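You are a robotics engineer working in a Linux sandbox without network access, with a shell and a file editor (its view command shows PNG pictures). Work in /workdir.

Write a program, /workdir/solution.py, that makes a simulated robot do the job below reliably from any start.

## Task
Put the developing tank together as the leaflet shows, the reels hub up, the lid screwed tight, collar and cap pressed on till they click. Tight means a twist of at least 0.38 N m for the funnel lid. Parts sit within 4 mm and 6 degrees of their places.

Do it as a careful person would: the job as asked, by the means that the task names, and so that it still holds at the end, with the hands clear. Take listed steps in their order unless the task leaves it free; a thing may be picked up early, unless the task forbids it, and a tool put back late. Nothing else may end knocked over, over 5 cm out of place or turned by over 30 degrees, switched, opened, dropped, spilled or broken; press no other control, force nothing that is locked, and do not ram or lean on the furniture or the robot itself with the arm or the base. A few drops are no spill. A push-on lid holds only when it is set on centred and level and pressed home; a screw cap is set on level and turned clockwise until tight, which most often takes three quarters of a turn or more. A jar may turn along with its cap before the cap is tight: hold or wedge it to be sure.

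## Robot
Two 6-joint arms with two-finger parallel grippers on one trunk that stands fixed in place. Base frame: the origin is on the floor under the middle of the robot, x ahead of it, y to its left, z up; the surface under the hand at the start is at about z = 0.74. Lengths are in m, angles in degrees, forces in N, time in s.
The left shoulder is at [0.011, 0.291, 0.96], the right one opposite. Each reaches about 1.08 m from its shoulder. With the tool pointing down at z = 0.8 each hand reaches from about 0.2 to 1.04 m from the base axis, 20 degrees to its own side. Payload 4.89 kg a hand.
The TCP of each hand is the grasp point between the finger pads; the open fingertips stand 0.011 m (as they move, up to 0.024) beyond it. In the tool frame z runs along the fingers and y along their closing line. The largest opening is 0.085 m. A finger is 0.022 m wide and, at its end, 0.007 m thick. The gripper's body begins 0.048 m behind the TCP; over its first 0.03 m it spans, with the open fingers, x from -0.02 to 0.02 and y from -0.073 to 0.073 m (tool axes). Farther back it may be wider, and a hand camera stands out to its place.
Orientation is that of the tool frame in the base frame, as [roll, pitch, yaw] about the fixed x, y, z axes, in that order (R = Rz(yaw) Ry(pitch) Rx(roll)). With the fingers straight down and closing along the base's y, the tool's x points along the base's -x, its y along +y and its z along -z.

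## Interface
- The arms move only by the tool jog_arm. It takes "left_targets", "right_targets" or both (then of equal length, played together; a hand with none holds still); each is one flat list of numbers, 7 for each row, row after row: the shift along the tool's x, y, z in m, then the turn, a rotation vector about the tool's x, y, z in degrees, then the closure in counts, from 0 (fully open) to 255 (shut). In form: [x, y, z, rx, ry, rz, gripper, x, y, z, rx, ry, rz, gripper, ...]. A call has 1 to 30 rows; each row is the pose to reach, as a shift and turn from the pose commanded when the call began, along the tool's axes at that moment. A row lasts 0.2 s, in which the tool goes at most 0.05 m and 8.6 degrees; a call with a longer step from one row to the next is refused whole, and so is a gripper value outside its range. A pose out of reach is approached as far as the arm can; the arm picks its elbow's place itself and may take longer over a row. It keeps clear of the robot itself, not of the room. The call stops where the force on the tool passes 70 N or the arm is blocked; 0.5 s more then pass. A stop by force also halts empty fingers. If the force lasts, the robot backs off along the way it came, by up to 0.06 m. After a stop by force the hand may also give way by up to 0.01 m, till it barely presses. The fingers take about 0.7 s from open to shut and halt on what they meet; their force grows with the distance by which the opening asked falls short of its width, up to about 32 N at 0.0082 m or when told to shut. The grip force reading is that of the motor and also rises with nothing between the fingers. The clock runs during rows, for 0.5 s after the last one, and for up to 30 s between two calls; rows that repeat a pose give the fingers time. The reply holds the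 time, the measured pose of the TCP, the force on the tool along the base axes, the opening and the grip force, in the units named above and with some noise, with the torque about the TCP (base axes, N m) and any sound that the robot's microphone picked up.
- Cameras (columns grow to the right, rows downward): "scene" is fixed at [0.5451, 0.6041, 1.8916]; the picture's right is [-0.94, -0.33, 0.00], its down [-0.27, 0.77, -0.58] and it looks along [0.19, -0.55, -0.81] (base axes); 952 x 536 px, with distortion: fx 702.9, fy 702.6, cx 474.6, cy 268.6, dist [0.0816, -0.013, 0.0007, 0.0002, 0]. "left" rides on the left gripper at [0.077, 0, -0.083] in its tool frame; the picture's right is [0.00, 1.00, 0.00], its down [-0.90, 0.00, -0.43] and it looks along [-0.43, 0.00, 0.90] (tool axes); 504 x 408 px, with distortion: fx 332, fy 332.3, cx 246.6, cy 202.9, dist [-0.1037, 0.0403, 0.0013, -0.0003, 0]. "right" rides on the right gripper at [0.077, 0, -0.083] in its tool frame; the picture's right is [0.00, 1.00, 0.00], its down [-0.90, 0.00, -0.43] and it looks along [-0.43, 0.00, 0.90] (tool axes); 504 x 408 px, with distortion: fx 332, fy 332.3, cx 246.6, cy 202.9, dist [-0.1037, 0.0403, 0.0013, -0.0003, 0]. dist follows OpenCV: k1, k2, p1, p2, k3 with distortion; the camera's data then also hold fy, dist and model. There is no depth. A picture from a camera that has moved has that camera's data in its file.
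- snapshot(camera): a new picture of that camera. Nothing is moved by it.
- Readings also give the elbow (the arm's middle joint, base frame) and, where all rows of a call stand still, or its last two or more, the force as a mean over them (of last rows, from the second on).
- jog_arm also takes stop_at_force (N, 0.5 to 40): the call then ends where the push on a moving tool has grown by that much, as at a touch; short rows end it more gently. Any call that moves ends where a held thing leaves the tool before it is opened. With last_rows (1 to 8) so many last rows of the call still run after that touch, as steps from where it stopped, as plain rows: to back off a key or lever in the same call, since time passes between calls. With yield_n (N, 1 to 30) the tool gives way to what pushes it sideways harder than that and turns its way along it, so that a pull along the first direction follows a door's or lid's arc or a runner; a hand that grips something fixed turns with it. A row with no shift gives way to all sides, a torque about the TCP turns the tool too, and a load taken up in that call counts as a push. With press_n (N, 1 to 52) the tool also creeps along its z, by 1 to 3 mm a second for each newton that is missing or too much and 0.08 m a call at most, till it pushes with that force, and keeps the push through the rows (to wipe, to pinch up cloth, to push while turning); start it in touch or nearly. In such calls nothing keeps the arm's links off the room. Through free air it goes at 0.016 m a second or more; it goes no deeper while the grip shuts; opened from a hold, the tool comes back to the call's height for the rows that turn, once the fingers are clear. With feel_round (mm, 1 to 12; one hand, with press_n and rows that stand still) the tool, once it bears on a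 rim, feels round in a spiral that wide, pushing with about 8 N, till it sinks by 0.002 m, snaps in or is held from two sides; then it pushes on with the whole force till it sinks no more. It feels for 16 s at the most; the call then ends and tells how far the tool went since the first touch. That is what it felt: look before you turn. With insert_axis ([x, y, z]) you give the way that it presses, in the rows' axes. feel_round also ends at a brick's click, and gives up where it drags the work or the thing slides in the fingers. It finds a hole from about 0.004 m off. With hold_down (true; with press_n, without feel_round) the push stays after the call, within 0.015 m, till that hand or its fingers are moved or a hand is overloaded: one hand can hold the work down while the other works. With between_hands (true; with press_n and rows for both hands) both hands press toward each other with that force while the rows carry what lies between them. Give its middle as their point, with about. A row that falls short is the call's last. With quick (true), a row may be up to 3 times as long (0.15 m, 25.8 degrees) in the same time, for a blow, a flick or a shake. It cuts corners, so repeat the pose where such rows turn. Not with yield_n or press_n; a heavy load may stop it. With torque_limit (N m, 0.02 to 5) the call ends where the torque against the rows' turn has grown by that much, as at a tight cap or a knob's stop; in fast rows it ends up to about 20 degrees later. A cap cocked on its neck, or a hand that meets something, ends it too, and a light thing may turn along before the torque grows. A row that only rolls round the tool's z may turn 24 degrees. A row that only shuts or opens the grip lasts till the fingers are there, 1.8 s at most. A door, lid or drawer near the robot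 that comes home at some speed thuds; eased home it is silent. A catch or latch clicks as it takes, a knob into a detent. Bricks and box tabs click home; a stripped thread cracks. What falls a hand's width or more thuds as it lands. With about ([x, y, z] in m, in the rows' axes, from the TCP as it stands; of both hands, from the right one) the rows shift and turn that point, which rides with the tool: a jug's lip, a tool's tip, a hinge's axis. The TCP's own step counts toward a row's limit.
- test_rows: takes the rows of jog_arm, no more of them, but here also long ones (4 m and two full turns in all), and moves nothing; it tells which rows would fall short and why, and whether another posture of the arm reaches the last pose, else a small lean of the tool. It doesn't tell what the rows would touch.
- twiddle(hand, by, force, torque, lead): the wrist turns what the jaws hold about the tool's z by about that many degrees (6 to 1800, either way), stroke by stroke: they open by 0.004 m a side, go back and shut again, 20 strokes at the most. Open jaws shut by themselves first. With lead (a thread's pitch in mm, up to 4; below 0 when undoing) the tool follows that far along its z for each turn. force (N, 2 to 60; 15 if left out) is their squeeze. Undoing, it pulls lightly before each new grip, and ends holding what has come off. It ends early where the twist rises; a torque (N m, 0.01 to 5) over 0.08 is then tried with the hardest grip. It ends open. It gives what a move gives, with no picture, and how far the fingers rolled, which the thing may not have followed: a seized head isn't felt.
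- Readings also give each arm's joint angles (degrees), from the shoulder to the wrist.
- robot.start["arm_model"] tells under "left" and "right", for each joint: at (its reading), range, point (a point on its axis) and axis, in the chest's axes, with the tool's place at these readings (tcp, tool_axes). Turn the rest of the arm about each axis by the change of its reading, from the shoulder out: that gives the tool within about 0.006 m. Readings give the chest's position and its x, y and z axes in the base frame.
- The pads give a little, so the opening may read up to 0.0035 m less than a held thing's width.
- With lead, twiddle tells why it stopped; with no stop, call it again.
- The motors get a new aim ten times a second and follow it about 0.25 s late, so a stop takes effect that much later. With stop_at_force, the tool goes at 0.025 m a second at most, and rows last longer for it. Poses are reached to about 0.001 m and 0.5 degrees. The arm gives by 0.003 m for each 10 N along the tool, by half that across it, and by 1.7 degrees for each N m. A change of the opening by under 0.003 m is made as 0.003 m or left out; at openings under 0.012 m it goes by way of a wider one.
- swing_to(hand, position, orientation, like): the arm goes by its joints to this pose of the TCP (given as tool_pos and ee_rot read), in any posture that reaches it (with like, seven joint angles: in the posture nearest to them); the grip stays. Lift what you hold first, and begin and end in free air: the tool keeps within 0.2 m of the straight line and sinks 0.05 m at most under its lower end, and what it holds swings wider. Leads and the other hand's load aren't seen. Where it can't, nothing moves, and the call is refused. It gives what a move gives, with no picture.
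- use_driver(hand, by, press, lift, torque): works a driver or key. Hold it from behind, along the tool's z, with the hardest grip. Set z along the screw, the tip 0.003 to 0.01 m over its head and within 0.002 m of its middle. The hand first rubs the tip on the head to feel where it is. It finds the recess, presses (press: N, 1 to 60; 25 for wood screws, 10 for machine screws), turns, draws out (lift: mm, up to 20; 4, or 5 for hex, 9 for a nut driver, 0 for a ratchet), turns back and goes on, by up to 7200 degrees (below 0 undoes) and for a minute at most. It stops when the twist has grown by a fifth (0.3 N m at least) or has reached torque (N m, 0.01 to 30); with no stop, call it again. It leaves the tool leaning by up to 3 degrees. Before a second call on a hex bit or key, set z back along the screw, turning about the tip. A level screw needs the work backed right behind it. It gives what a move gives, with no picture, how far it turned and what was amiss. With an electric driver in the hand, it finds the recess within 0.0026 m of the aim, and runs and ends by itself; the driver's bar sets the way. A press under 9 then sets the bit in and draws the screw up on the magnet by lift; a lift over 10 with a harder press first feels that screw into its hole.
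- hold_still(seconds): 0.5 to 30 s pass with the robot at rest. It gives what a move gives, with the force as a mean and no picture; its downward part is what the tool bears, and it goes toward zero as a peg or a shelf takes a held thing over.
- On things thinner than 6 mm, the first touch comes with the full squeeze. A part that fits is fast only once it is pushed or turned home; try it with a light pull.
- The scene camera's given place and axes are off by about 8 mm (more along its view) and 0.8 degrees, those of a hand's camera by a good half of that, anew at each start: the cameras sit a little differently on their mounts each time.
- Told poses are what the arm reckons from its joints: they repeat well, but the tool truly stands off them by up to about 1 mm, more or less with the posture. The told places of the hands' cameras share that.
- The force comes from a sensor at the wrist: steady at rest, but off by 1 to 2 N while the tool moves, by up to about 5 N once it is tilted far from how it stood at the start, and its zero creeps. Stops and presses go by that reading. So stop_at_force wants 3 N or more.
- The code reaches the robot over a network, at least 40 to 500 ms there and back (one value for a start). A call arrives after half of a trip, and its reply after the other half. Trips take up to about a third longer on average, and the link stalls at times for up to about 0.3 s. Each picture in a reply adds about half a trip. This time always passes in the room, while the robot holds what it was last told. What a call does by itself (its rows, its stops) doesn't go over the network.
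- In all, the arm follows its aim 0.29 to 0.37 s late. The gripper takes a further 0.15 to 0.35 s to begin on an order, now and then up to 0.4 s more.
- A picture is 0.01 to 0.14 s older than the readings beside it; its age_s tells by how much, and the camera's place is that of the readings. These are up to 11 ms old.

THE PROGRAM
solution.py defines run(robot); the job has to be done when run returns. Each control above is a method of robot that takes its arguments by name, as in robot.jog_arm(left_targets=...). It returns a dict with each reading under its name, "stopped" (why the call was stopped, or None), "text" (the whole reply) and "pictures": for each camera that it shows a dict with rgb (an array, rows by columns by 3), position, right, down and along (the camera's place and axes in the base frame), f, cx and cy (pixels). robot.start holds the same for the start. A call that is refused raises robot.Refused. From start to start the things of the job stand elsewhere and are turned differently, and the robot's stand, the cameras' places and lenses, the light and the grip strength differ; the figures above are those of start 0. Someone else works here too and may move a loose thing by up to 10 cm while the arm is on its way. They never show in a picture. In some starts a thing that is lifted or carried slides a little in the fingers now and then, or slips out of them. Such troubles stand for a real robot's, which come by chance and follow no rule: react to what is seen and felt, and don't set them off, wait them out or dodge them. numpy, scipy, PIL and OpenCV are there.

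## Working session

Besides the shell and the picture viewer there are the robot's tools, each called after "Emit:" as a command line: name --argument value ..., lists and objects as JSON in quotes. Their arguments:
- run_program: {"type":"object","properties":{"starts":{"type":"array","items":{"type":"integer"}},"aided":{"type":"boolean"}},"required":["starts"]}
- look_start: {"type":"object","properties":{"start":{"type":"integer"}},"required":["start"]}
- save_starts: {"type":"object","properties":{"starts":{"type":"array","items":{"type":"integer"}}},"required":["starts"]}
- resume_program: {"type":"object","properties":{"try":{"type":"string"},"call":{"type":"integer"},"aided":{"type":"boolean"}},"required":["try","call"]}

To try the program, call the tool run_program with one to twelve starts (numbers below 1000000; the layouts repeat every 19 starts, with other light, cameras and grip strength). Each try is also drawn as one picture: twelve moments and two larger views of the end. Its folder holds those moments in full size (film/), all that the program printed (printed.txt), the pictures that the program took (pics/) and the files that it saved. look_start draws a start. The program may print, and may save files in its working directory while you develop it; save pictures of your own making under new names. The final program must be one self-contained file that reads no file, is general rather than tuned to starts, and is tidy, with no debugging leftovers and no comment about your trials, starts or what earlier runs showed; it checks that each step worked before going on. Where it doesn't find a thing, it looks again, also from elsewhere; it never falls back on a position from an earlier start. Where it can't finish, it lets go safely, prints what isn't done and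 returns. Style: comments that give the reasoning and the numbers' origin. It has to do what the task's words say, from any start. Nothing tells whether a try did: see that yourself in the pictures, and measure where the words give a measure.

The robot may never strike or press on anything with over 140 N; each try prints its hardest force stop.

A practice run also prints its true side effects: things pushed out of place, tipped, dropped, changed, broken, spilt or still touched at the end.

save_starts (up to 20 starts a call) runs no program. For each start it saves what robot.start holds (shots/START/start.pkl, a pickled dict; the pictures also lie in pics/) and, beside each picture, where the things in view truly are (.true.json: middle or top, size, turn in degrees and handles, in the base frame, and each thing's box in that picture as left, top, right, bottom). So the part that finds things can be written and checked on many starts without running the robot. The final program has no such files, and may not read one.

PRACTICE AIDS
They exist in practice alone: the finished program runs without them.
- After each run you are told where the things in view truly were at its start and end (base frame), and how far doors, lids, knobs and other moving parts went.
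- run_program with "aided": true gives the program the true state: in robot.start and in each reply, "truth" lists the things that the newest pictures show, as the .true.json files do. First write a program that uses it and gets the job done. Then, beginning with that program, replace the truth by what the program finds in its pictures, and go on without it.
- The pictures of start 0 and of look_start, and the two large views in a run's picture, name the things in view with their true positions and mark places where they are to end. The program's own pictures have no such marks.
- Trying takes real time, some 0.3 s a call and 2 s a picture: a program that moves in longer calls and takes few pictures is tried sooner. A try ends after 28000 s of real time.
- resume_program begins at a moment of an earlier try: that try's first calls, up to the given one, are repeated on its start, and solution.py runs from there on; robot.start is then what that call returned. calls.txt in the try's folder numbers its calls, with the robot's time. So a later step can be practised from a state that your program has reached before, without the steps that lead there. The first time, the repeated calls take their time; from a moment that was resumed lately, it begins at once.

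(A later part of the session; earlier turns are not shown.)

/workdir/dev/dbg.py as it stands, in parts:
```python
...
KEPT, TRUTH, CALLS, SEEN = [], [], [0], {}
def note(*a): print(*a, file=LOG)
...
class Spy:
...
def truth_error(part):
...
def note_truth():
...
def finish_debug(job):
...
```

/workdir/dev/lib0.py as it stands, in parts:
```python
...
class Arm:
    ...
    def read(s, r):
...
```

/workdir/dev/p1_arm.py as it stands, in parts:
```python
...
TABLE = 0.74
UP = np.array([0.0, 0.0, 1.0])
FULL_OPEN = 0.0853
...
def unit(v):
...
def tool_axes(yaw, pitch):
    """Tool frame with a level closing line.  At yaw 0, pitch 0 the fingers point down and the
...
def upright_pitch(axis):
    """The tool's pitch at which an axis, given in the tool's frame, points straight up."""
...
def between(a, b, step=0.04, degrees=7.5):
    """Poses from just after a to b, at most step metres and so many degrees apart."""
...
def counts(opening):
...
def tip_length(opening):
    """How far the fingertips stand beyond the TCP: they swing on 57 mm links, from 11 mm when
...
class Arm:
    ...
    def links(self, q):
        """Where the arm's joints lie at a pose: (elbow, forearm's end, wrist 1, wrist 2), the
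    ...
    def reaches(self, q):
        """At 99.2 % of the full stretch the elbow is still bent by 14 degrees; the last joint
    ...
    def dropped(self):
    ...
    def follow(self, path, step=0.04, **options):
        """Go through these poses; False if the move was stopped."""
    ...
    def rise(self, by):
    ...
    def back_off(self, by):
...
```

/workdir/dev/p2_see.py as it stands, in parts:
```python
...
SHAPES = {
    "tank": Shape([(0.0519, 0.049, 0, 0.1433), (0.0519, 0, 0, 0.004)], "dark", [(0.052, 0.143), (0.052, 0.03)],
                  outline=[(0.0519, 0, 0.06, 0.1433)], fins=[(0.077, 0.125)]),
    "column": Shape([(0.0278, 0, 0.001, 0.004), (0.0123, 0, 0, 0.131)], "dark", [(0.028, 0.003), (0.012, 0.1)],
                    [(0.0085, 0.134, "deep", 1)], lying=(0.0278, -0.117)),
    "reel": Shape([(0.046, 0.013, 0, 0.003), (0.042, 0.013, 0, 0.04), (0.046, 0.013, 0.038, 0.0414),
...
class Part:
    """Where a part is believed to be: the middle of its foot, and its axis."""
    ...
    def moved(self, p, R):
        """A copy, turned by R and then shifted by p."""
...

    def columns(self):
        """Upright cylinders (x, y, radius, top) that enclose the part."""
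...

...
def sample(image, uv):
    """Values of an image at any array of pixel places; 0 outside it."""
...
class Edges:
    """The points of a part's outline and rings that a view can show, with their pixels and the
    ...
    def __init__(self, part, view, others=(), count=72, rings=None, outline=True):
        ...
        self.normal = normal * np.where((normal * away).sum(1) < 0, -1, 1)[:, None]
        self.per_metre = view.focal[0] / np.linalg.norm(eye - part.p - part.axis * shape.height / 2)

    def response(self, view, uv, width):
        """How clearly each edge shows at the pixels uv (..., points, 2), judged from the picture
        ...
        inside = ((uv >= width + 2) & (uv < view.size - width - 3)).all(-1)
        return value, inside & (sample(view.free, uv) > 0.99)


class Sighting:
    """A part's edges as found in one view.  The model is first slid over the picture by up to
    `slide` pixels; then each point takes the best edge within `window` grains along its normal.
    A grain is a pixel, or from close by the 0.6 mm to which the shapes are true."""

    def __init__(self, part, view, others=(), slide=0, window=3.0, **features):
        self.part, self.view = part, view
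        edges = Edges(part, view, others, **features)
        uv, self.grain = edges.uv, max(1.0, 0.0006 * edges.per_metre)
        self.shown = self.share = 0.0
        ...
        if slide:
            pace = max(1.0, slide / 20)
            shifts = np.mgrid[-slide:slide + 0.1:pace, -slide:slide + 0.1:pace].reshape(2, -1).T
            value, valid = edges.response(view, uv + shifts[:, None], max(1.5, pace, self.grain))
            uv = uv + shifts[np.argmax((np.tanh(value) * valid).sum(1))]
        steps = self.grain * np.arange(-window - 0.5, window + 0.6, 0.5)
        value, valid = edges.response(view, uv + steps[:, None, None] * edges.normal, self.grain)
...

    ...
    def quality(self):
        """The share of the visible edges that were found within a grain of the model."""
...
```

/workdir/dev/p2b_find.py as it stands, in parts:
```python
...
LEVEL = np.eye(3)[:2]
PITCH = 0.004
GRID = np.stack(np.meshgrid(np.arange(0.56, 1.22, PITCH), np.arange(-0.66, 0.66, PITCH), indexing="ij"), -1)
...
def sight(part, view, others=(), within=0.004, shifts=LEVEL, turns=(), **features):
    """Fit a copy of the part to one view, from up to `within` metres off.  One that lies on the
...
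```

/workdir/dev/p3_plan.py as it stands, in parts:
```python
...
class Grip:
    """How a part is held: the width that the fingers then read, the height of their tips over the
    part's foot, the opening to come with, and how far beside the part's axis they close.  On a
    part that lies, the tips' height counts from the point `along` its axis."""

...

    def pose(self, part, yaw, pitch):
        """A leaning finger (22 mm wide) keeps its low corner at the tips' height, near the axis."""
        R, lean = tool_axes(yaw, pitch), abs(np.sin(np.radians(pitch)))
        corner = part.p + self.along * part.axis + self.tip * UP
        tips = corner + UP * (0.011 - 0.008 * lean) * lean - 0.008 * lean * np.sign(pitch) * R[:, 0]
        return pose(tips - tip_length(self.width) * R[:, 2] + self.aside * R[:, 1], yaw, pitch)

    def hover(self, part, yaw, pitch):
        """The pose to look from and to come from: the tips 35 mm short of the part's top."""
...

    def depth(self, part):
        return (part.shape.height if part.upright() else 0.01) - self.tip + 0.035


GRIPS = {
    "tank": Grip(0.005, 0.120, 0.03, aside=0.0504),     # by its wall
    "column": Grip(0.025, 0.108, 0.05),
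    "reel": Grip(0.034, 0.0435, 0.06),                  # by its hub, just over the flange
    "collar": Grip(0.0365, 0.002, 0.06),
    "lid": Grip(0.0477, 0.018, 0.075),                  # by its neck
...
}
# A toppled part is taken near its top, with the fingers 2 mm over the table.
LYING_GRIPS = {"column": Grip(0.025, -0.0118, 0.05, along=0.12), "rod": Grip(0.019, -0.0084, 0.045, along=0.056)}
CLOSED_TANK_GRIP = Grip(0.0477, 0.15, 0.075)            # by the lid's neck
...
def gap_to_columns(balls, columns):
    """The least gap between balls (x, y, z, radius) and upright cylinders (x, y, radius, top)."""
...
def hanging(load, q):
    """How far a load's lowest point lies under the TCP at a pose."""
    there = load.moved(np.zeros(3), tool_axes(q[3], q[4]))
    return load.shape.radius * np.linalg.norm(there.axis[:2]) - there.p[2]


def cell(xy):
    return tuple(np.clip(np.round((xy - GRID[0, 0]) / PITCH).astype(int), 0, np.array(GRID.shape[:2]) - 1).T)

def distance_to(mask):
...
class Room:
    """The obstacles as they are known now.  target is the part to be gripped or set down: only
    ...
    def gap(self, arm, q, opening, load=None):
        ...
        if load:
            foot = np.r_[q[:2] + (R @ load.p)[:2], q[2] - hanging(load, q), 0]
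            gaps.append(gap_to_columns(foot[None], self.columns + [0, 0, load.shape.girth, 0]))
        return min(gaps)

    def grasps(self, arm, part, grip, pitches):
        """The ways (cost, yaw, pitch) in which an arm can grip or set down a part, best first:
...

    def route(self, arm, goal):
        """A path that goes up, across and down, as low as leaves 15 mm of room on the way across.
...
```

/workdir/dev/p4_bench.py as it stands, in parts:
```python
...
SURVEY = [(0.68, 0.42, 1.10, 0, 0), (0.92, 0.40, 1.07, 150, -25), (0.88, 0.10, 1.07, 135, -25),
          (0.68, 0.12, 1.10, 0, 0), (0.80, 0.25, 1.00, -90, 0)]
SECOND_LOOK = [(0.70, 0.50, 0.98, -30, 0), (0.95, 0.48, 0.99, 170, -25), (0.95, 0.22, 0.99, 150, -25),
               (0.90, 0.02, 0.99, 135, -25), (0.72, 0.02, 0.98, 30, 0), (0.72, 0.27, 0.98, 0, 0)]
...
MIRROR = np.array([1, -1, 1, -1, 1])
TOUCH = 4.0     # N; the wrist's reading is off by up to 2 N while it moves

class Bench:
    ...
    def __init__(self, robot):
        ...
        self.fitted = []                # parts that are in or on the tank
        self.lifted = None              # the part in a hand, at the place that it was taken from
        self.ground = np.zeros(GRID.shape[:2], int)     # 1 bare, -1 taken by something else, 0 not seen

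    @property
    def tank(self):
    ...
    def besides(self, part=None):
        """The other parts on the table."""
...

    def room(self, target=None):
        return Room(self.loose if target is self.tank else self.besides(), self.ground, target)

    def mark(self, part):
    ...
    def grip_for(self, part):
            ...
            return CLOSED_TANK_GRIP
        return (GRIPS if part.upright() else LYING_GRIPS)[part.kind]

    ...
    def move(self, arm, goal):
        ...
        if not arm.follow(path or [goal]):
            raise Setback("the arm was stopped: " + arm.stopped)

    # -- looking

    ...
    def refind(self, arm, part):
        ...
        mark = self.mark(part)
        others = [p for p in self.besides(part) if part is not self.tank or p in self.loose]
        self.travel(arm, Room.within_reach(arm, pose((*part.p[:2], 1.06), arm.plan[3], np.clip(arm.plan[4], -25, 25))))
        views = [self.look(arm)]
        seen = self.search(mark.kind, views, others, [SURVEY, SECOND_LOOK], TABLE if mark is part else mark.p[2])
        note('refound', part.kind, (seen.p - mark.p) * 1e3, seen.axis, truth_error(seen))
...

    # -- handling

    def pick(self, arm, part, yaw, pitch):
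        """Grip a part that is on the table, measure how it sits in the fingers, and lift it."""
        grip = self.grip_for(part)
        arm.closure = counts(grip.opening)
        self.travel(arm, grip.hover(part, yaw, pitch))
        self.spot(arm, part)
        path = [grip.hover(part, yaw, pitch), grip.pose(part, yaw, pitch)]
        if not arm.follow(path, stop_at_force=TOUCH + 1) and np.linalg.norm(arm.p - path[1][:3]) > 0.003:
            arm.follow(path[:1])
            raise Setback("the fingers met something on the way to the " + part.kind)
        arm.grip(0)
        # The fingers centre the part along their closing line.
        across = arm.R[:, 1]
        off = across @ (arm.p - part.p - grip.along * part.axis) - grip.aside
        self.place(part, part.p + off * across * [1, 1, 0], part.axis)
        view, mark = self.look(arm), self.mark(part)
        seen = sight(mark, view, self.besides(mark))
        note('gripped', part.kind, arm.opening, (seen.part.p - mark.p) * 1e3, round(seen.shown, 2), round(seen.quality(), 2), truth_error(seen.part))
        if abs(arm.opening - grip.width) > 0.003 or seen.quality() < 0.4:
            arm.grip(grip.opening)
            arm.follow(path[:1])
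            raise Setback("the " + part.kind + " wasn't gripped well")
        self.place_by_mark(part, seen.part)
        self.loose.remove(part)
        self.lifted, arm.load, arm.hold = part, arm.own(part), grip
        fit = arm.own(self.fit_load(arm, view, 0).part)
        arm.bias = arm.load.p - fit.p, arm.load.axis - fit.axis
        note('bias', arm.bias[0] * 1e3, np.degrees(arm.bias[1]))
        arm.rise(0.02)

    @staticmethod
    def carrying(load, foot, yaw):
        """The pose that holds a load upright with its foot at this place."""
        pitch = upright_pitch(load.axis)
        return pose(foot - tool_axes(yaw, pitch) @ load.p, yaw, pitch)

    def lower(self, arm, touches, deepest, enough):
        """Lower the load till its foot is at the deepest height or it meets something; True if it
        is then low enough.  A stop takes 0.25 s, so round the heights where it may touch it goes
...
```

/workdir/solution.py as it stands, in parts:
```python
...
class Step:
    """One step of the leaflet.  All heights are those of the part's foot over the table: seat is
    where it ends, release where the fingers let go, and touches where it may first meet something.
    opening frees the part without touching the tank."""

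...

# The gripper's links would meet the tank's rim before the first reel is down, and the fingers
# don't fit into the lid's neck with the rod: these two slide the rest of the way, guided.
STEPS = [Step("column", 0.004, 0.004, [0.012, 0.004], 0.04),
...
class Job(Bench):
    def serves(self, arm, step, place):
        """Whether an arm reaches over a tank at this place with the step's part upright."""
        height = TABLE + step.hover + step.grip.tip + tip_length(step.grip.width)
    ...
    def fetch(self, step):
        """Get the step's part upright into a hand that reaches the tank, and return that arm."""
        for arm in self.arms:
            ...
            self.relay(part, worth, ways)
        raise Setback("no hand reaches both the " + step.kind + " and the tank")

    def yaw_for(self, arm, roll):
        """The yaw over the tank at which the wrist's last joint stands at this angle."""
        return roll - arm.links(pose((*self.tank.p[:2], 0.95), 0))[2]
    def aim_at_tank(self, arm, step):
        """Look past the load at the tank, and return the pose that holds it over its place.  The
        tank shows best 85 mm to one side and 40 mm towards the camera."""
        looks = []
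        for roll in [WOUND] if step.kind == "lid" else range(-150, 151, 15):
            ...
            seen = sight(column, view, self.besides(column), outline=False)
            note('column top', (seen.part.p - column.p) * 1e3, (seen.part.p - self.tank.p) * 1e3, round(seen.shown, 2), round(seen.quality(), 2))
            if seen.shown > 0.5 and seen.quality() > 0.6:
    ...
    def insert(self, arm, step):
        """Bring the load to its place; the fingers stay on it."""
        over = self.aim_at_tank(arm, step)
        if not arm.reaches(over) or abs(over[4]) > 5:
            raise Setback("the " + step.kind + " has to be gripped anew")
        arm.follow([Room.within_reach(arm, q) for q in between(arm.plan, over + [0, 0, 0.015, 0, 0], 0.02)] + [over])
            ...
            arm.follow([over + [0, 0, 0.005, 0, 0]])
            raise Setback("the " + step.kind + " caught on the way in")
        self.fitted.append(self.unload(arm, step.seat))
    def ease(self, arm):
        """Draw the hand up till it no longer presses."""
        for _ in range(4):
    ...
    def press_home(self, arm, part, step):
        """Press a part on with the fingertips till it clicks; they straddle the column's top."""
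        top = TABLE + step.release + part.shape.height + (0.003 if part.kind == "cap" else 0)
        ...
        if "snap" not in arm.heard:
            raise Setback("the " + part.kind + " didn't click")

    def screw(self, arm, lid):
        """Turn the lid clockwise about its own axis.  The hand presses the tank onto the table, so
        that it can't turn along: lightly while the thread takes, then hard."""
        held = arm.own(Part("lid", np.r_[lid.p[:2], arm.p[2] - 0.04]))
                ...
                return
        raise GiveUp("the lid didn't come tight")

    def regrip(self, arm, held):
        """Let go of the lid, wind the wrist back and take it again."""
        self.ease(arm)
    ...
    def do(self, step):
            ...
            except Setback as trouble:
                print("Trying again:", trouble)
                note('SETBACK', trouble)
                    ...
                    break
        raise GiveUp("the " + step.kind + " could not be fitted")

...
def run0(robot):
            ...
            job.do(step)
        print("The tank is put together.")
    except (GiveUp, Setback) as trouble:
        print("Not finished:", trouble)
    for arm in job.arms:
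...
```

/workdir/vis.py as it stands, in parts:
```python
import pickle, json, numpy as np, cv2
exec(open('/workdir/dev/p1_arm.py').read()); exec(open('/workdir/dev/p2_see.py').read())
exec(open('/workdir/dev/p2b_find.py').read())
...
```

```bash
cd /workdir && python3 - <<'E'
import re
def sub(f,a,b,n=1):
    s=open(f).read(); assert s.count(a)>=1,(f,a); open(f,'w').write(s.replace(a,b,n))
# ---- p2
f='dev/p2_see.py'
sub(f,'''    def columns(self):''','''    def lowest(self):
        outer, _, foot, top = self.shape.tubes.T
        return self.p[2] + (np.minimum(foot * self.axis[2], top * self.axis[2]) - outer * np.linalg.norm(self.axis[:2])).min()

    def columns(self):''')
sub(f,'''        return value, inside & (sample(view.free, uv) > 0.99)
''','''        return value, inside & (sample(view.free, uv) > 0.99)

    def match(self, view, slide):
        """The shift, of up to so many pixels, at which the edges show best, and how well they
        show there on average, from 0 to 1."""
        pace = max(1.0, slide / 20)
        shifts = np.mgrid[-slide:slide + 0.1:pace, -slide:slide + 0.1:pace].reshape(2, -1).T
        value, valid = self.response(view, self.uv + shifts[:, None], max(1.5, pace, self.grain))
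        scores = (np.tanh(value) * valid).sum(1)
        best = scores.argmax()
        return shifts[best], scores[best] / max(valid[best].sum(), 0.25 * self.total)
''')
sub(f,'''        self.per_metre = view.focal[0] / np.linalg.norm(eye - part.p - part.axis * shape.height / 2)
''','''        self.per_metre = view.focal[0] / np.linalg.norm(eye - part.p - part.axis * shape.height / 2)
        self.grain = max(1.0, 0.0006 * self.per_metre)      # a pixel, or the 0.6 mm to which the shapes are true
''')
sub(f,'''`slide` pixels; then each point takes the best edge within `window` grains along its normal.
    A grain is a pixel, or from close by the 0.6 mm to which the shapes are true."""''','''`slide` pixels; then each point takes the best edge within `window` grains along its normal."""''')
sub(f,'''edges.uv, max(1.0, 0.0006 * edges.per_metre)''','''edges.uv, edges.grain''')
sub(f,'''            pace = max(1.0, slide / 20)
            shifts = np.mgrid[-slide:slide + 0.1:pace, -slide:slide + 0.1:pace].reshape(2, -1).T
            value, valid = edges.response(view, uv + shifts[:, None], max(1.5, pace, self.grain))
            uv = uv + shifts[np.argmax((np.tanh(value) * valid).sum(1))]
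''','''            uv = uv + edges.match(view, slide)[0]
''')
# ---- p3
f='dev/p3_plan.py'
sub(f,'''part's foot, the opening to come with, and how far beside the part's axis they close.  On a
    part that lies, the tips' height counts from the point `along` its axis."""''','''part's foot, the opening to come with, and how far beside the part's axis they close.  A part
    that lies is gripped `along` its axis, and the tips' height counts from the table."""''')
sub(f,'''        corner = part.p + self.along * part.axis + self.tip * UP
''','''        corner = part.p + self.tip * part.axis
        if not part.upright():
            corner = np.r_[(part.p + self.along * part.axis)[:2], TABLE + self.tip]
''')
sub(f,'''(part.shape.height if part.upright() else 0.01) - self.tip + 0.035''','''(part.shape.height if part.upright() else 0.024) - self.tip + 0.035''')
sub(f,'''# A toppled part is taken near its top, with the fingers 2 mm over the table.
LYING_GRIPS = {"column": Grip(0.025, -0.0118, 0.05, along=0.12), "rod": Grip(0.019, -0.0084, 0.045, along=0.056)}''',
'''# To stand a toppled part up it is taken near its top; the other grips only serve to move it.
LYING_GRIPS = {"column": [Grip(0.025, 0.002, 0.05, along=0.12), Grip(0.025, 0.006, 0.04, along=0.08),
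                          Grip(0.025, 0.01, 0.04, along=0.04)],
               "rod": [Grip(0.019, 0.002, 0.045, along=0.056), Grip(0.011, 0.002, 0.025, along=0.025)]}''')
sub(f,'''    there = load.moved(np.zeros(3), tool_axes(q[3], q[4]))
    return load.shape.radius * np.linalg.norm(there.axis[:2]) - there.p[2]
''','''    return -load.moved(np.zeros(3), tool_axes(q[3], q[4])).lowest()
''')
sub(f,'''    return tuple(np.clip(np.round((xy - GRID[0, 0]) / PITCH).astype(int), 0, np.array(GRID.shape[:2]) - 1).T)''',
'''    index = np.clip(np.round((xy - GRID[0, 0]) / PITCH).astype(int), 0, np.array(GRID.shape[:2]) - 1)
    return index[..., 0], index[..., 1]''')
sub(f,'''            foot = np.r_[q[:2] + (R @ load.p)[:2], q[2] - hanging(load, q), 0]
            gaps.append(gap_to_columns(foot[None], self.columns + [0, 0, load.shape.girth, 0]))
''','''            held = load.moved(q[:3], R)
            for x, y, radius, _ in held.columns()[::1 if held.upright() else 3]:
                gaps.append(gap_to_columns(np.array([[x, y, held.lowest(), 0]]), self.columns + [0, 0, radius, 0]))
''')
s=open(f).read()
a=s.index('    def route(self'); 
s=s[:a]+'''    def clearance(self):
        """How far each place on the table is from anything that isn't bare table."""
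        gap = distance_to(self.ground <= 0) + 0.01
        for x, y, radius, _ in self.columns:
            gap = np.minimum(gap, np.linalg.norm(GRID - (x, y), axis=2) - radius)
        return gap

    def hazard(self, part):
        """How bad each place is for a part to fall on: 1 where it would hit something or miss the
        table, 0.15 in the open.  A part that topples needs more room."""
        spare = np.maximum(self.clearance() - part.shape.girth, 0)
        return 0.15 + 0.85 * np.exp(-spare / (0.04 if part.shape.lying else 0.015))

    def bend(self, arm, start, goal):
        """The corner of the way across.  A load is carried round other things rather than over them."""
        ends, corners = np.array([start[:2], goal[:2]]), GRID[::6, ::6].reshape(-1, 2)
        if not arm.load or np.linalg.norm(ends[1] - ends[0]) < 0.05:
            return (start + goal) / 2
        reach = max(0.8, *np.linalg.norm(ends - arm.base[:2], axis=1))
        corners = np.vstack([ends.mean(0), corners[np.linalg.norm(corners - arm.base[:2], axis=1) < reach]])
        legs = corners - ends[:, None]
        passed = self.hazard(arm.load)[cell(ends[:, None] + np.linspace(0, 1, 30)[:, None, None, None] * legs)]
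        lengths = np.linalg.norm(legs, axis=2)
        best = np.argmin((lengths * passed.mean(0)).sum(0))
        return np.r_[corners[best], (start + (goal - start) * lengths[0, best] / lengths[:, best].sum())[2:]]

    def route(self, arm, goal):
        """A path that goes up, across and down, as low as leaves 15 mm of room on the way across.
        Where a pose is out of reach, it is drawn in towards the arm's base."""
        start = arm.plan
        opening = max(arm.opening, FULL_OPEN * (1 - arm.closure / 255))
        ends = [min(self.gap(arm, q, opening, arm.load), 0.004) - 0.001 for q in (start, goal)]
        # Across, the tips or the load stay over the low parts (66 mm), wherever these may be.
        below = max(hanging(arm.load, q) for q in (start, goal)) if arm.load else 0.03
        far = np.linalg.norm(goal[:2] - start[:2]) > 0.02 or np.abs(goal[3:] - start[3:]).max() > 5
        across = [start, self.bend(arm, start, goal), goal]
        for height in np.arange(max(start[2], goal[2], TABLE + 0.08 + below if far else 0), 1.2, 0.015):
            corners = [start, *(pose((*q[:2], height), *q[3:]) for q in across), goal]
            legs = [[self.within_reach(arm, q) for q in between(a, b, 0.02, 3.7)] for a, b in zip(corners, corners[1:])]
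            gaps = [min([self.gap(arm, q, opening, arm.load) for q in leg], default=1) for leg in legs]
            if gaps[0] >= ends[0] and min(gaps[1:3]) >= (0.015 if far else min(ends)) and gaps[3] >= ends[1]:
                return [q for leg in legs for q in (leg[::-2][::-1])]
        return None

    @staticmethod
    def within_reach(arm, q):
        inward = np.r_[0.003 * unit((arm.base - q[:3]) * [1, 1, 0]), 0, 0]
        while arm.links(q)[1] > 0.992:
            q = q + inward
        return q

    def spots(self, radius):
        """Places on bare table where something of this radius would be at least 20 mm from
        anything else, with that gap."""
        places, gap = GRID[::3, ::3], self.clearance()[::3, ::3] - radius
        good = (gap > 0.02) & (places[..., 0] + radius < 1.0)
        return places[good], gap[good]
'''
open(f,'w').write(s)
# ---- p4
f='dev/p4_bench.py'
sub(f,'''        self.lifted = None              # the part in a hand, at the place that it was taken from
''','''        self.lifted = None              # the part in a hand, at the place that it was taken from
        self.astray = None              # a part that has left the hand and hasn't been seen since
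''')
sub(f,'''    def room(self, target=None):
        return Room(self.loose if target is self.tank else self.besides(), self.ground, target)
''','''    def neighbours(self, part):
        """The other parts, less those that would move along with this one."""
        return [p for p in self.besides(part) if part is not self.tank or p in self.loose]

    def room(self, target=None):
        return Room(self.neighbours(target), self.ground, target)
''')
sub(f,'''        return (GRIPS if part.upright() else LYING_GRIPS)[part.kind]''','''        return GRIPS[part.kind] if part.upright() else LYING_GRIPS[part.kind][0]''')
sub(f,'''            raise Setback("the arm was stopped: " + arm.stopped)
''','''            raise Setback("the arm was stopped: " + arm.stopped)
        arm.rest = arm.force[2], arm.torque[2]
''')
sub(f,'''        others = [p for p in self.besides(part) if part is not self.tank or p in self.loose]
        self.travel(arm, Room''','''        self.travel(arm, Room''')
sub(f,'''self.search(mark.kind, views, others, [SURVEY, SECOND_LOOK], TABLE if mark is part else mark.p[2])''','''self.search(mark.kind, views, self.neighbours(part), [SURVEY, SECOND_LOOK],
                           TABLE if mark is part else mark.p[2])''')
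s=open(f).read()
a=s.index('    # -- handling')
s=s[:a]+'''    # -- handling

    def grasp(self, arm, part, grip, yaw, pitch):
        """Grip a loose part, and measure how it sits in the fingers."""
        arm.closure = counts(grip.opening)
        self.travel(arm, grip.hover(part, yaw, pitch))
        self.spot(arm, part)
        path = [grip.hover(part, yaw, pitch), grip.pose(part, yaw, pitch)]
        if not arm.follow(path, stop_at_force=TOUCH + 1) and np.linalg.norm(arm.p - path[1][:3]) > 0.003:
            arm.follow(path[:1])
            raise Setback("the fingers met something on the way to the " + part.kind)
        arm.grip(0)
        if abs(arm.opening - grip.width) > 0.003:
            arm.grip(grip.opening)
            arm.follow(path[:1])
            raise Setback("the " + part.kind + " wasn't gripped well")
        # The fingers centre the part along their closing line.
        across = arm.R[:, 1]
        off = across @ (arm.p - part.p - grip.along * part.axis) - grip.aside
        self.place(part, part.p + off * across * [1, 1, 0], part.axis)
        view, mark = self.look(arm), self.mark(part)
        seen = sight(mark, view, self.besides(mark))
        note('gripped', part.kind, arm.opening, (seen.part.p - mark.p) * 1e3, round(seen.shown, 2), round(seen.quality(), 2), truth_error(seen.part))
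        if seen.quality() > 0.45:
            self.place_by_mark(part, seen.part)
        self.loose.remove(part)
        self.lifted, arm.load, arm.hold = part, arm.own(part), grip
        fit = self.fit_load(arm, view, 0)
        own = arm.own(fit.part if fit.quality() > 0.45 else part)
        arm.bias = arm.load.p - own.p, arm.load.axis - own.axis

    def pick(self, arm, part, grip, yaw, pitch):
        self.grasp(arm, part, grip, yaw, pitch)
        arm.rise(0.02)

    @staticmethod
    def carrying(load, foot, yaw, axis=UP):
        """The pose that holds a load with its foot at this place and its axis this way."""
        pitch = upright_pitch(load.axis) - upright_pitch(axis @ tool_axes(yaw, 0))
        return pose(foot - tool_axes(yaw, pitch) @ load.p, yaw, pitch)

    def lower(self, arm, touches, deepest, enough):
        """Lower the load till it is at the deepest height or meets something; True if it is then
        low enough.  A stop takes 0.25 s, so round the heights where it may touch it goes at 10 mm/s."""
        start = z = arm.plan[2] - hanging(arm.load, arm.plan) - TABLE
        path = []
        while z > deepest:
            slow = [touch + 0.006 for touch in touches if touch - 0.004 < z]
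            z = max(deepest, z - 0.002 if any(z <= begin + 1e-6 for begin in slow) else max([z - 0.04] + slow))
            path.append(arm.plan + [0, 0, z - start, 0, 0])
        arm.follow(path, stop_at_force=TOUCH)
        note('lowered', arm.load.kind, round(arm.held().lowest() - TABLE, 4), enough, arm.force)
        if arm.held().lowest() > TABLE + enough:
            self.look(arm)      # it may have slid in the fingers, and so be lower than thought
        return arm.held().lowest() <= TABLE + enough

    def unload(self, arm, height=TABLE, axis=UP):
        """Take the load off the arm's books, as resting under the hand with its foot at this height."""
        part, self.lifted = self.lifted, None
        self.place(part, np.r_[arm.held().p[:2], height], axis)
        arm.load = None
        return part

    def set_down(self, arm, there, yaws):
        """Put the load on the table as planned, at the best of these (cost, yaw, pitch) that takes
        little turning."""
        yaw = min(yaws, key=lambda way: way[0] + abs(way[1] - arm.plan[3]) / 600)[1]
        over = there.p + 0.025 * UP
        self.travel(arm, self.carrying(arm.load, over, yaw, there.axis))
        self.look(arm)
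        arm.follow([self.carrying(arm.load, over, yaw, there.axis)])
        if not self.lower(arm, [0], -0.004, 0.005):
            self.ground[np.linalg.norm(GRID - there.p[:2], axis=2) < 0.02] = -1
            arm.rise(0.02)
            raise Setback("something is in the way on the table")
        self.loose.append(self.unload(arm, there.p[2], there.axis))
        arm.grip(arm.hold.opening)
        arm.back_off(self.grip_for(self.loose[-1]).depth(there))

    def berth(self, arm, part, grip, own_axis, pitch, worth, suits):
        """The best free place where an arm can put a part down at this pitch (own_axis is the
        part's axis in the tool's frame): the part as it would be there, and the ways to get it so.
        worth rates places, and suits(part, room) must hold.  None if there is no such place."""
        others, shape = self.neighbours(part), part.shape
        axes = [tool_axes(yaw, pitch) @ own_axis for yaw in range(0, 360, 45)]
        if axes[0][2] > 0.9:
            axes, grip, radius, lift = [UP], self.grip_for(part) if part.upright() else GRIPS[part.kind], shape.girth, 0
        else:
            radius, lift = shape.height / 2 + 0.01, shape.lying[0]
        places, gaps = Room(others, self.ground).spots(radius)
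        places = places[np.argsort(-worth(places) - 3 * np.minimum(gaps, 0.04))]
        near = np.linalg.norm(places - arm.base[:2], axis=1) < 0.9 + 0.004 * abs(pitch)
        for place in places[near][:60]:
            for axis in axes:
                there = Part(part.kind, [*(place - axis[:2] * shape.height / 2), TABLE + lift], axis)
                room = Room(others, self.ground, there)
                ways = room.grasps(arm, there, grip, [pitch]) if suits(there, room) else []
                ways = [way for way in ways if axis @ tool_axes(*way[1:]) @ own_axis > 0.9]
                if ways:
                    return there, ways
        return None

    def shift(self, part, grip, leans, worth, suits, lying=False):
        """Put a part at a better place, upright or left lying, with the first of these leans of the
        hand that reaches both; False if none does."""
        room = self.room(part)
        for lean in leans:
            options = {}
            for arm in self.arms:
                for cost, yaw, pitch in room.grasps(arm, part, grip, {lean, -lean}):
                    own_axis = part.axis @ tool_axes(yaw, pitch)
                    options.setdefault((arm, round(upright_pitch(own_axis))), (cost, yaw, pitch, own_axis))
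            for (arm, upright), (_, yaw, pitch, own_axis) in sorted(options.items(), key=lambda option: option[1][0]):
                down = pitch if lying else upright
                berth = abs(down) < 85 and self.berth(arm, part, grip, own_axis, down, worth, suits)
                if berth:
                    note('relay', part.kind, arm.side, yaw, pitch, down, berth[0].p, berth[0].axis)
                    self.pick(arm, part, grip, yaw, pitch)
                    self.set_down(arm, *berth)
                    return True
        return False

    def relay(self, part, worth, suits):
        """Bring a part a step nearer to standing at a place that suits.  A toppled one is turned up
        on the way, with the hand leaning by about 45 degrees first one way, then the other; where
        it doesn't lie right for that, it is laid anew.  If it is hemmed in, a neighbour has to go."""
        def can_stand(there, room):
            return any(abs(upright_pitch(there.axis @ tool_axes(yaw, pitch))) < 60 for arm in self.arms
                       for _, yaw, pitch in room.grasps(arm, there, self.grip_for(there), [45, -45]))

        def away(places):
            return np.minimum(np.linalg.norm(places - part.p[:2], axis=1), 0.2) - np.linalg.norm(places - other.p[:2], axis=1) / 3

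        if self.shift(part, self.grip_for(part), LEANS if part.upright() else (45, 30), worth, suits):
            return
        for grip in () if part.upright() else LYING_GRIPS[part.kind]:
            if self.shift(part, grip, LEANS, worth, can_stand, lying=True):
                return
        middle = part.p + part.axis * part.shape.height / 2
        for other in sorted(self.loose, key=lambda p: np.linalg.norm((p.p - middle)[:2]) - p.shape.girth):
            close = np.linalg.norm((other.p - middle)[:2]) - other.shape.girth < 0.1
            if other is not part and close and self.shift(other, self.grip_for(other), LEANS, away, lambda *_: True):
                return
        raise GiveUp("the " + part.kind + " is out of reach")

    def put_away(self, arm):
        """Put the load down at a free place nearby: upright, or else as it is."""
        for pitch in (upright_pitch(arm.load.axis), arm.plan[4]):
            berth = abs(pitch) < 85 and self.berth(arm, self.lifted, arm.hold, arm.load.axis, pitch,
                                                   lambda places: -np.linalg.norm(places - arm.p[:2], axis=1), lambda *_: True)
            if berth:
                return self.set_down(arm, *berth)
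        raise GiveUp("there is no room to put the " + arm.load.kind + " down")
'''
s=s.replace('''TOUCH = 4.0 ''','''LEANS = (0, 10, 20, 30, 40)     # degrees; a hand that leans outwards reaches farther
TOUCH = 4.0 ''')
open(f,'w').write(s)
E
cat > dev/p5_job.py <<'E'


# ---------------------------------------------------------------------------------- the job

class Step:
    """One step of the leaflet.  All heights are those of the part's foot over the table: seat is
    where it ends, release where the fingers let go, and touches where it may first meet something.
    opening frees the part without touching the tank.  rings are the edges that show it in its seat."""

    def __init__(self, kind, seat, release, touches, opening, rings):
        self.kind, self.seat, self.release, self.touches, self.opening = kind, seat, release, touches, opening
        self.rings, self.grip = rings, GRIPS[kind]
        self.hover = 0.012 + (0.176 if kind in ("rod", "cap") else 0.146)    # over the lid's neck or the rim


# The gripper's links would meet the tank's rim before the first reel is down, and the fingers
# don't fit into the lid's neck with the rod: these two slide the rest of the way, guided.
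STEPS = [Step("column", 0.004, 0.004, [0.012, 0.004], 0.04, [(0.0085, 0.134, "deep", 1)]),
         Step("reel", 0.008, 0.060, [0.146, 0.138], 0.043, [(0.0455, 0.0415, "deep", -1)]),
         Step("reel", 0.062, 0.062, [0.146, 0.138, 0.062], 0.043, SHAPES["reel"].rings),
         Step("collar", 0.116, 0.118, [0.138, 0.118], 0.046, [(0.0187, 0.0135, "yellow", 1), (0.0133, 0.0135, "yellow", -1)]),
         Step("lid", 0.132, 0.135, [0.146, 0.135], 0.07, [(0.0563, 0.0145, "red", 1), (0.0203, 0.044, "dark", 1)]),
         Step("rod", 0.105, 0.127, [0.176, 0.15, 0.14], 0.03, [(0.0096, 0.065, "deep", -1)]),
         Step("cap", 0.164, 0.1655, [0.176, 0.1655], 0.075, [(0.028, 0.0135, "red", -1)])]
TIGHT = 0.5     # N m: a third over the 0.38 asked, and under the 0.7 at which the fingers slip
HOLD_DOWN = 50  # N: so pressed, the tank holds on the table up to about 0.65 N m
GIVE = 0.0005   # m by which the arm and the fingers give for each N along the tool
WOUND = 160     # degrees of the wrist's last joint, from which its whole range is left for screwing


class Job(Bench):

    def __init__(self, robot):
        super().__init__(robot)

    def serves(self, arm, step, place):
        """Whether an arm reaches over a tank at this place with the step's part upright."""
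        height = TABLE + step.hover + step.grip.tip + tip_length(step.grip.width)
        return arm.links(pose((*place[:2], height), 0))[1] <= 0.988

    def yaw_for(self, arm, roll):
        """The yaw over the tank at which the wrist's last joint stands at this angle."""
        return roll - arm.links(pose((*self.tank.p[:2], 0.95), 0))[2]

    def fetch(self, step):
        """Get the step's part upright into a hand that reaches the tank, and return that arm."""
        for arm in self.arms:
            if arm.load:
                if arm.load.kind == step.kind and abs(upright_pitch(arm.load.axis)) < 5 and self.serves(arm, step, self.tank.p):
                    return arm
                self.put_away(arm)

        def serving():
            return [arm for arm in self.arms if self.serves(arm, step, self.tank.p)]

        def ways(part, room):
            """The lid is best taken as it will be set on, so that the wrist needn't turn on the way."""
            return [(cost - 0.2 * (arm in self.busy) + (step.kind == "lid") * abs(yaw - self.yaw_for(arm, WOUND)) / 600,
                     yaw, arm, part) for arm in serving() for cost, yaw, _ in room.grasps(arm, part, step.grip, [0])]

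        def worth(places):
            reach = np.min([np.linalg.norm(places - arm.base[:2], axis=1) for arm in serving()], axis=0)
            return -0.3 * np.linalg.norm(places - part.p[:2], axis=1) - 10 * np.maximum(reach - 0.87, 0)

        for _ in range(6):
            if not serving():
                self.relay(self.tank, lambda places: -3 * np.linalg.norm(places - self.tank.p[:2], axis=1),
                           lambda there, _: any(self.serves(arm, STEPS[0], there.p + [0.008, 0, 0]) for arm in self.arms))
                continue
            parts = [p for p in self.loose if p.kind == step.kind]
            direct = [way for part in parts if part.upright() for way in ways(part, self.room(part))]
            if direct:
                _, yaw, arm, part = min(direct, key=lambda way: way[0])
                self.pick(arm, part, step.grip, yaw, 0)
                return arm
            part = min(parts, key=lambda p: np.linalg.norm(p.p - self.tank.p))
            self.relay(part, worth, ways)
        raise Setback("no hand reaches both the " + step.kind + " and the tank")

    def aim_at_tank(self, arm, step):
        """Look past the load at the tank, and return the pose that holds it over its place.  The
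        tank shows best some 95 mm to one side and a little towards the camera; there the load is
        kept clear of its rim, and if possible over bare table."""
        hazard, looks = self.room(self.tank).hazard(arm.load), []
        distance = max(0.094, arm.load.shape.radius + 0.056)
        for roll in [WOUND] if step.kind == "lid" else range(-150, 151, 15):
            yaw = self.yaw_for(arm, roll)
            for side in (1, -1):
                foot = self.tank.p + UP * (step.hover + 0.03) - distance * tool_axes(yaw, 0) @ [0.43, side * 0.9, 0]
                q = self.carrying(arm.load, foot, yaw)
                rows = max(abs(yaw - arm.plan[3]) / 7.5, np.linalg.norm((q - arm.plan)[:2]) / 0.04)
                looks.append((0.25 * rows + 10 * hazard[cell(foot[:2])] + 200 * max(arm.links(q)[1] - 0.992, 0), q))
        look = min(looks, key=lambda look: look[0])[1]
        self.travel(arm, Room.within_reach(arm, look))
        view = self.spot(arm, self.tank)
        centre = self.tank.p
        if step.kind in ("reel", "collar"):
            column = self.fitted[0]
            seen = sight(column, view, self.besides(column), outline=False)
            note('column top', (seen.part.p - column.p) * 1e3, (seen.part.p - self.tank.p) * 1e3, round(seen.shown, 2), round(seen.quality(), 2))
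            if seen.shown > 0.5 and seen.quality() > 0.6:
                column.p = seen.part.p
            centre = column.p
        return self.carrying(arm.load, np.r_[centre[:2], TABLE + step.hover], look[3])

    def insert(self, arm, step):
        """Bring the load to its place; the fingers stay on it."""
        over = self.aim_at_tank(arm, step)
        if not arm.reaches(over) or abs(over[4]) > 5:
            raise Setback("the " + step.kind + " has to be gripped anew")
        arm.follow([Room.within_reach(arm, q) for q in between(arm.plan, over + [0, 0, 0.015, 0, 0])] + [over])
        arm.heard = ""
        slides = step.release > step.seat + 0.005
        if not self.lower(arm, step.touches, step.release - (0 if slides else 0.004), step.release + (0.006 if step.kind == "column" else 0.003)):
            arm.follow([over + [0, 0, 0.005, 0, 0]])
            raise Setback("the " + step.kind + " caught on the way in")

    def ease(self, arm):
        """Draw the hand up till it no longer presses."""
        for _ in range(4):
            if arm.force[2] - arm.rest[0] > 3:
                arm.rise(GIVE * (arm.force[2] - arm.rest[0] - 1))

    def press_home(self, arm, part, step):
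        """Press a part on with the fingertips till it clicks; they straddle the column's top."""
        top = TABLE + step.release + part.shape.height + (0.003 if part.kind == "cap" else 0)
        for force in (35, 50):
            if "snap" not in arm.heard:
                arm.follow([pose((*part.p[:2], top + 0.004 + tip_length(0.03)), arm.plan[3])])
                arm.grip(0.03)
                arm.jog([arm.aim] * 8, press_n=force)
                note('pressed', part.kind, round(arm.p[2] - tip_length(0.03) - top, 4), arm.heard)
                self.ease(arm)
                arm.grip(0.036)
        if "snap" not in arm.heard:
            raise Setback("the " + part.kind + " didn't click")

    def screw(self, arm, lid):
        """Turn the lid clockwise about its own axis.  The hand presses the tank onto the table, so
        that it can't turn along: lightly while the thread takes, then hard."""
        held = arm.own(Part("lid", np.r_[lid.p[:2], arm.p[2] - 0.04]))

        def turn_by(angle, pace, force, **limit):
            if arm.force[2] - arm.rest[0] < 0.8 * force:
                arm.jog([arm.aim] * 6, press_n=force)
            foot, angle = held.moved(*arm.aim).p, min(angle, arm.links(arm.pose)[2] + 168)
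            path = [self.carrying(held, foot, arm.pose[3] - a) for a in np.linspace(0, angle, int(angle / pace) + 2)[1:]]
            arm.jog([(q[:3], tool_axes(q[3], q[4])) for q in path], press_n=force, **limit)
            self.place(self.tank, np.r_[held.moved(arm.p, arm.R).p[:2], TABLE])
            return arm.torque[2] - arm.rest[1]

        twist, seated = turn_by(45, 7.5, 12), False
        for _ in range(16):
            if arm.links(arm.pose)[2] < -160:
                self.regrip(arm, held)
            if not seated:
                twist = turn_by(170, 6, HOLD_DOWN, torque_limit=0.12)
                seated = bool(arm.stopped) or twist > 0.2
                continue
            # Past the seat the twist grows by 0.027 N m a degree.  A stop by torque comes late and
            # turns the hand back, so the rest goes in steps, with a reading after each.
            twist = turn_by(np.clip((TIGHT + 0.04 - twist) / 0.027, 2, 6), 2, HOLD_DOWN)
            if twist >= TIGHT:
                note('tight', twist)
                return
        raise GiveUp("the lid didn't come tight")

    def regrip(self, arm, held):
        """Let go of the lid, wind the wrist back and take it again."""
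        self.ease(arm)
        foot = held.moved(arm.p, arm.R).p + 0.001 * UP
        arm.grip(0.06)
        arm.follow([self.carrying(held, foot, yaw) for yaw in np.linspace(arm.pose[3], self.yaw_for(arm, WOUND), 45)])
        arm.grip(0)

    def fasten(self, arm, step):
        """Let go of the part in its seat, screwed or pressed on if it is one of those."""
        if arm.load:
            self.astray = self.unload(arm, TABLE + step.seat)
        try:
            if step.kind == "lid":
                self.screw(arm, self.astray)
        finally:
            self.ease(arm)
            arm.grip(step.opening)
        if step.kind in ("collar", "cap"):
            self.press_home(arm, self.astray, step)

    def over_tank(self, arm, step):
        """Draw the hand out, and yield views of the tank from up to three sides."""
        height = TABLE + max(0.205, step.seat + SHAPES[step.kind].height + 0.06)
        arm.rise(max(height - arm.plan[2], 0.02))
        roll = arm.links(arm.plan)[2]
        for more in (0, 90, 180):
            q = pose((*self.tank.p[:2], arm.plan[2]), self.yaw_for(arm, roll - np.copysign(more, roll)))
            if more or np.linalg.norm((q - arm.plan)[:2]) > 0.015:
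                arm.follow([Room.within_reach(arm, q) for q in between(arm.plan, q)])
            yield self.look(arm)

    def seated(self, step, view):
        """Whether the view shows the stray part in its seat, to about 3 mm.  Its rings then show at
        0.4 or more, and by chance at up to 0.2."""
        part = self.astray
        mark = self.mark(self.tank) if part.kind != "lid" else Part("lid", self.tank.p + step.seat * UP)
        others = [p for p in self.besides(mark) if p is not part]
        seen = sight(mark, view, others + [part] * (part.kind != "lid"), 0.007, np.eye(3) if part.kind == "lid" else LEVEL)
        note('inspect', part.kind, 'tank', (seen.part.p - mark.p) * 1e3, round(seen.shown, 2), round(seen.quality(), 2))
        note_truth()
        if seen.shown > 0.2 and seen.quality() > 0.5 and abs(seen.part.p[2] - mark.p[2]) < 0.006:
            self.place(self.tank, self.tank.p + (seen.part.p - mark.p) * [1, 1, 0])
        self.place(part, self.tank.p + step.seat * UP)
        tries = [Edges(part.moved(z * UP, np.eye(3)), view, self.besides(), rings=step.rings, outline=False) for z in (-0.002, 0.001, 0.004)]
        clarity = max([edges.match(view, 0.002 * edges.per_metre)[1] for edges in tries if len(edges.uv) > 8], default=0)
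        note('   clarity', part.kind, round(clarity, 2))
        return clarity > 0.3

    def recover(self, step):
        """Find the part that has got away.  If that is the step's part and it has fallen into its
        seat, return the arm that is ready to go on with it."""
        arm = self.busy[0]
        if arm.dropped():
            self.astray = self.unload(arm)
        part = self.astray
        if not part:
            return None
        if part.kind == step.kind and np.linalg.norm((arm.p - self.tank.p)[:2]) < 0.08 + part.shape.radius:
            views = []
            for view in self.over_tank(arm, step):
                views.append(view)
                if self.seated(step, view):
                    return self.resume(arm, step)
        arm.rise(0.02)
        arm.grip(FULL_OPEN)
        self.loose.append(part)
        self.astray = None
        self.refind(arm, part)
        return None

    def resume(self, arm, step):
        arm.grip(step.opening)
        if step.kind == "lid":
            lid, self.astray = self.astray, None
            lid.p[2] = TABLE + step.release
            self.loose.append(lid)
            self.grasp(arm, lid, step.grip, self.yaw_for(arm, WOUND), 0)
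        return arm

    def do(self, step):
        for _ in range(10):
            try:
                arm = self.recover(step)
                if not arm:
                    arm = self.fetch(step)
                    self.insert(arm, step)
                self.fasten(arm, step)
                if not any(self.seated(step, view) for view in self.over_tank(arm, step)):
                    raise Setback("the " + step.kind + " isn't seen in its place")
                self.fitted.append(self.astray)
                self.astray = None
                return
            except Setback as trouble:
                print("Trying again:", trouble)
                note('SETBACK', trouble)
        raise GiveUp("the " + step.kind + " could not be fitted")


def run(robot):
    job = Job(robot)
    try:
        job.survey()
        for step in STEPS:
            note('STEP', step.kind)
            job.do(step)
        print("The tank is put together.")
    except (GiveUp, Setback) as trouble:
        print("Not finished:", trouble)
    for arm in job.arms:
        job.park(arm)
    finish_debug(job)
E
cat > dev/sab.py <<'E'


# ---- development only: lets go of the load at a random row of each step's first carry
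MODE = 'any'
_plain = Spy.__getattr__
_S = dict(rng=None, n=None, step=None, job=None, phase='')
def _sab(s, name):
    call = _plain(s, name)
    if name != 'jog_arm': return call
    def jog(**k):
        job = _S['job']; key = [x for x in k if x.endswith('_targets')][0]; arm = job.arms[key[0] == 'r']
        live = arm.load and _S['n'] is not None and (MODE == 'any' or _S['phase'] == 'tank') and 'press_n' not in k
        rows = np.array(k[key]).reshape(-1, 7)
        if not live: return call(**k)
        if _S['n'] >= len(rows):
            _S['n'] -= len(rows); return call(**k)
        n, _S['n'] = _S['n'], None
        rows = rows[:n + 3].copy(); rows[n:, 6] = counts(min(arm.hold.width + (0.012 if arm.hold.width < .05 else .02), FULL_OPEN))
        k[key] = [float(v) for r in rows for v in (*r[:6], int(r[6]))]
        r0 = call(**k); s.hold_still(seconds=0.5)
        near = job.tank is not None and np.linalg.norm((np.array(r0[arm.side + '_tool_pos']) - job.tank.p)[:2]) < .1 and 'stop_at_force' in k
        r = call(**{key: [0, 0, -0.02 * near, 0, 0, 0, int(rows[-1, 6]), 0, 0, -0.03 * near, 0, 0, 0, int(rows[-1, 6])]})
        r = call(**{key: [0, 0, 0, 0, 0, 0, 255]})
        s.hold_still(seconds=1.5)
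        for cam in ('scene', arm.side):
            s.snapshot(camera=cam)
            T = [t for t in TRUTH if t['name'].split()[-1] == arm.load.kind]
            if T: break
        note('SAB', arm.load.kind, 'row', n, 'of', len(rows), 'hand', r0[arm.side + '_tool_pos'], 'tank', job.tank and job.tank.p, '->', [(t['centre'], t['foot_top_z'], t['tilt']) for t in T])
        r = dict(r); r['stopped'] = 'sabotage'; r[arm.side + '_opening'] = 0.0
        return r
    return jog
Spy.__getattr__ = _sab
_do, _aim = Job.do, Job.aim_at_tank
def _do2(self, step):
    if _S['rng'] is None: _S['rng'] = np.random.default_rng(int(abs(self.robot.start['pictures']['scene']['f']) * 1e4))
    _S.update(job=self, phase='', n=int(_S['rng'].integers(0, 26 if MODE == 'any' else 9)))
    _do(self, step)
def _aim2(self, arm, step):
    q = _aim(self, arm, step); _S['phase'] = 'tank'; return q
Job.do, Job.aim_at_tank = _do2, _aim2
E
python3 build.py
```

```text
1465 lines
```

Emit:
run_program --starts '[0,2]' --aided true

```text
start 0: the program ran to its end; ended at 424 s after 208 calls; force stops 0; side effects: none; picture: runs/019_start0/film.png
truly, at the start (base frame, m): developing tank middle [0.739, -0.211, 0.813], turned 2.0 degrees; centre column middle [0.999, -0.111, 0.807], turned -41.0 degrees; film reel middle [0.832, -0.001, 0.767], turned -129.0 degrees; film reel middle [0.791, 0.171, 0.767], turned 11.0 degrees; stirring rod middle [0.885, -0.162, 0.773], turned 125.0 degrees; reel collar middle [0.715, 0.027, 0.746], turned 151.0 degrees; funnel lid middle [0.973, -0.274, 0.762], turned 17.0 degrees; tank cap middle [0.695, -0.064, 0.748], turned -34.0 degrees; rod holder middle [0.77, -0.39, 0.755], turned -90.0 degrees
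truly, at the end (base frame, m): developing tank middle [0.742, -0.21, 0.813], turned 6.0 degrees; stirring rod middle [0.743, -0.21, 0.878], turned 145.0 degrees; funnel lid middle [0.742, -0.21, 0.894], turned 112.0 degrees; tank cap middle [0.742, -0.21, 0.912], turned -13.0 degrees; rod holder middle [0.77, -0.39, 0.755], turned -90.0 degrees
Trying again: the reel slipped out of the fingers
Trying again: the lid slipped out of the fingers
Trying again: the tank wasn't where it had been
The tank is put together.

start 2: the program ran to its end; ended at 853 s after 361 calls; force stops 0; side effects: none; picture: runs/019_start2/film.png
truly, at the start (base frame, m): developing tank middle [0.893, 0.176, 0.813], turned 6.0 degrees; centre column middle [0.884, 0.335, 0.807], turned -52.0 degrees; film reel middle [0.7, 0.443, 0.767], turned 41.0 degrees; film reel middle [0.726, 0.231, 0.767], turned 110.0 degrees; stirring rod middle [0.899, -0.15, 0.773], turned -4.0 degrees; reel collar middle [1.011, 0.411, 0.746], turned 102.0 degrees; funnel lid middle [0.791, 0.03, 0.762], turned 78.0 degrees; tank cap middle [0.685, -0.216, 0.748], turned -178.0 degrees; rod holder middle [0.77, -0.19, 0.755], turned -90.0 degrees
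truly, at the end (base frame, m): developing tank middle [0.848, 0.457, 0.813], turned 7.0 degrees; centre column middle [0.848, 0.458, 0.811], turned -9.0 degrees; film reel middle [0.812, 0.248, 0.767], turned -83.0 degrees; stirring rod middle [0.899, -0.15, 0.773], turned -4.0 degrees; funnel lid middle [0.791, 0.03, 0.762], turned 78.0 degrees; tank cap middle [0.685, -0.216, 0.748], turned -178.0 degrees
Trying again: the reel slipped out of the fingers
Trying again: the reel wasn't where it had been
Trying again: the reel wasn't where it had been
Trying again: the reel wasn't where it had been
Trying again: the reel wasn't where it had been
Trying again: the reel wasn't where it had been
Trying again: the reel wasn't where it had been
Trying again: the reel wasn't where it had been
Trying again: the reel wasn't where it had been
Trying again: the reel wasn't where it had been
Trying again: the reel wasn't where it had been
Not finished: the reel could not be fitted
```

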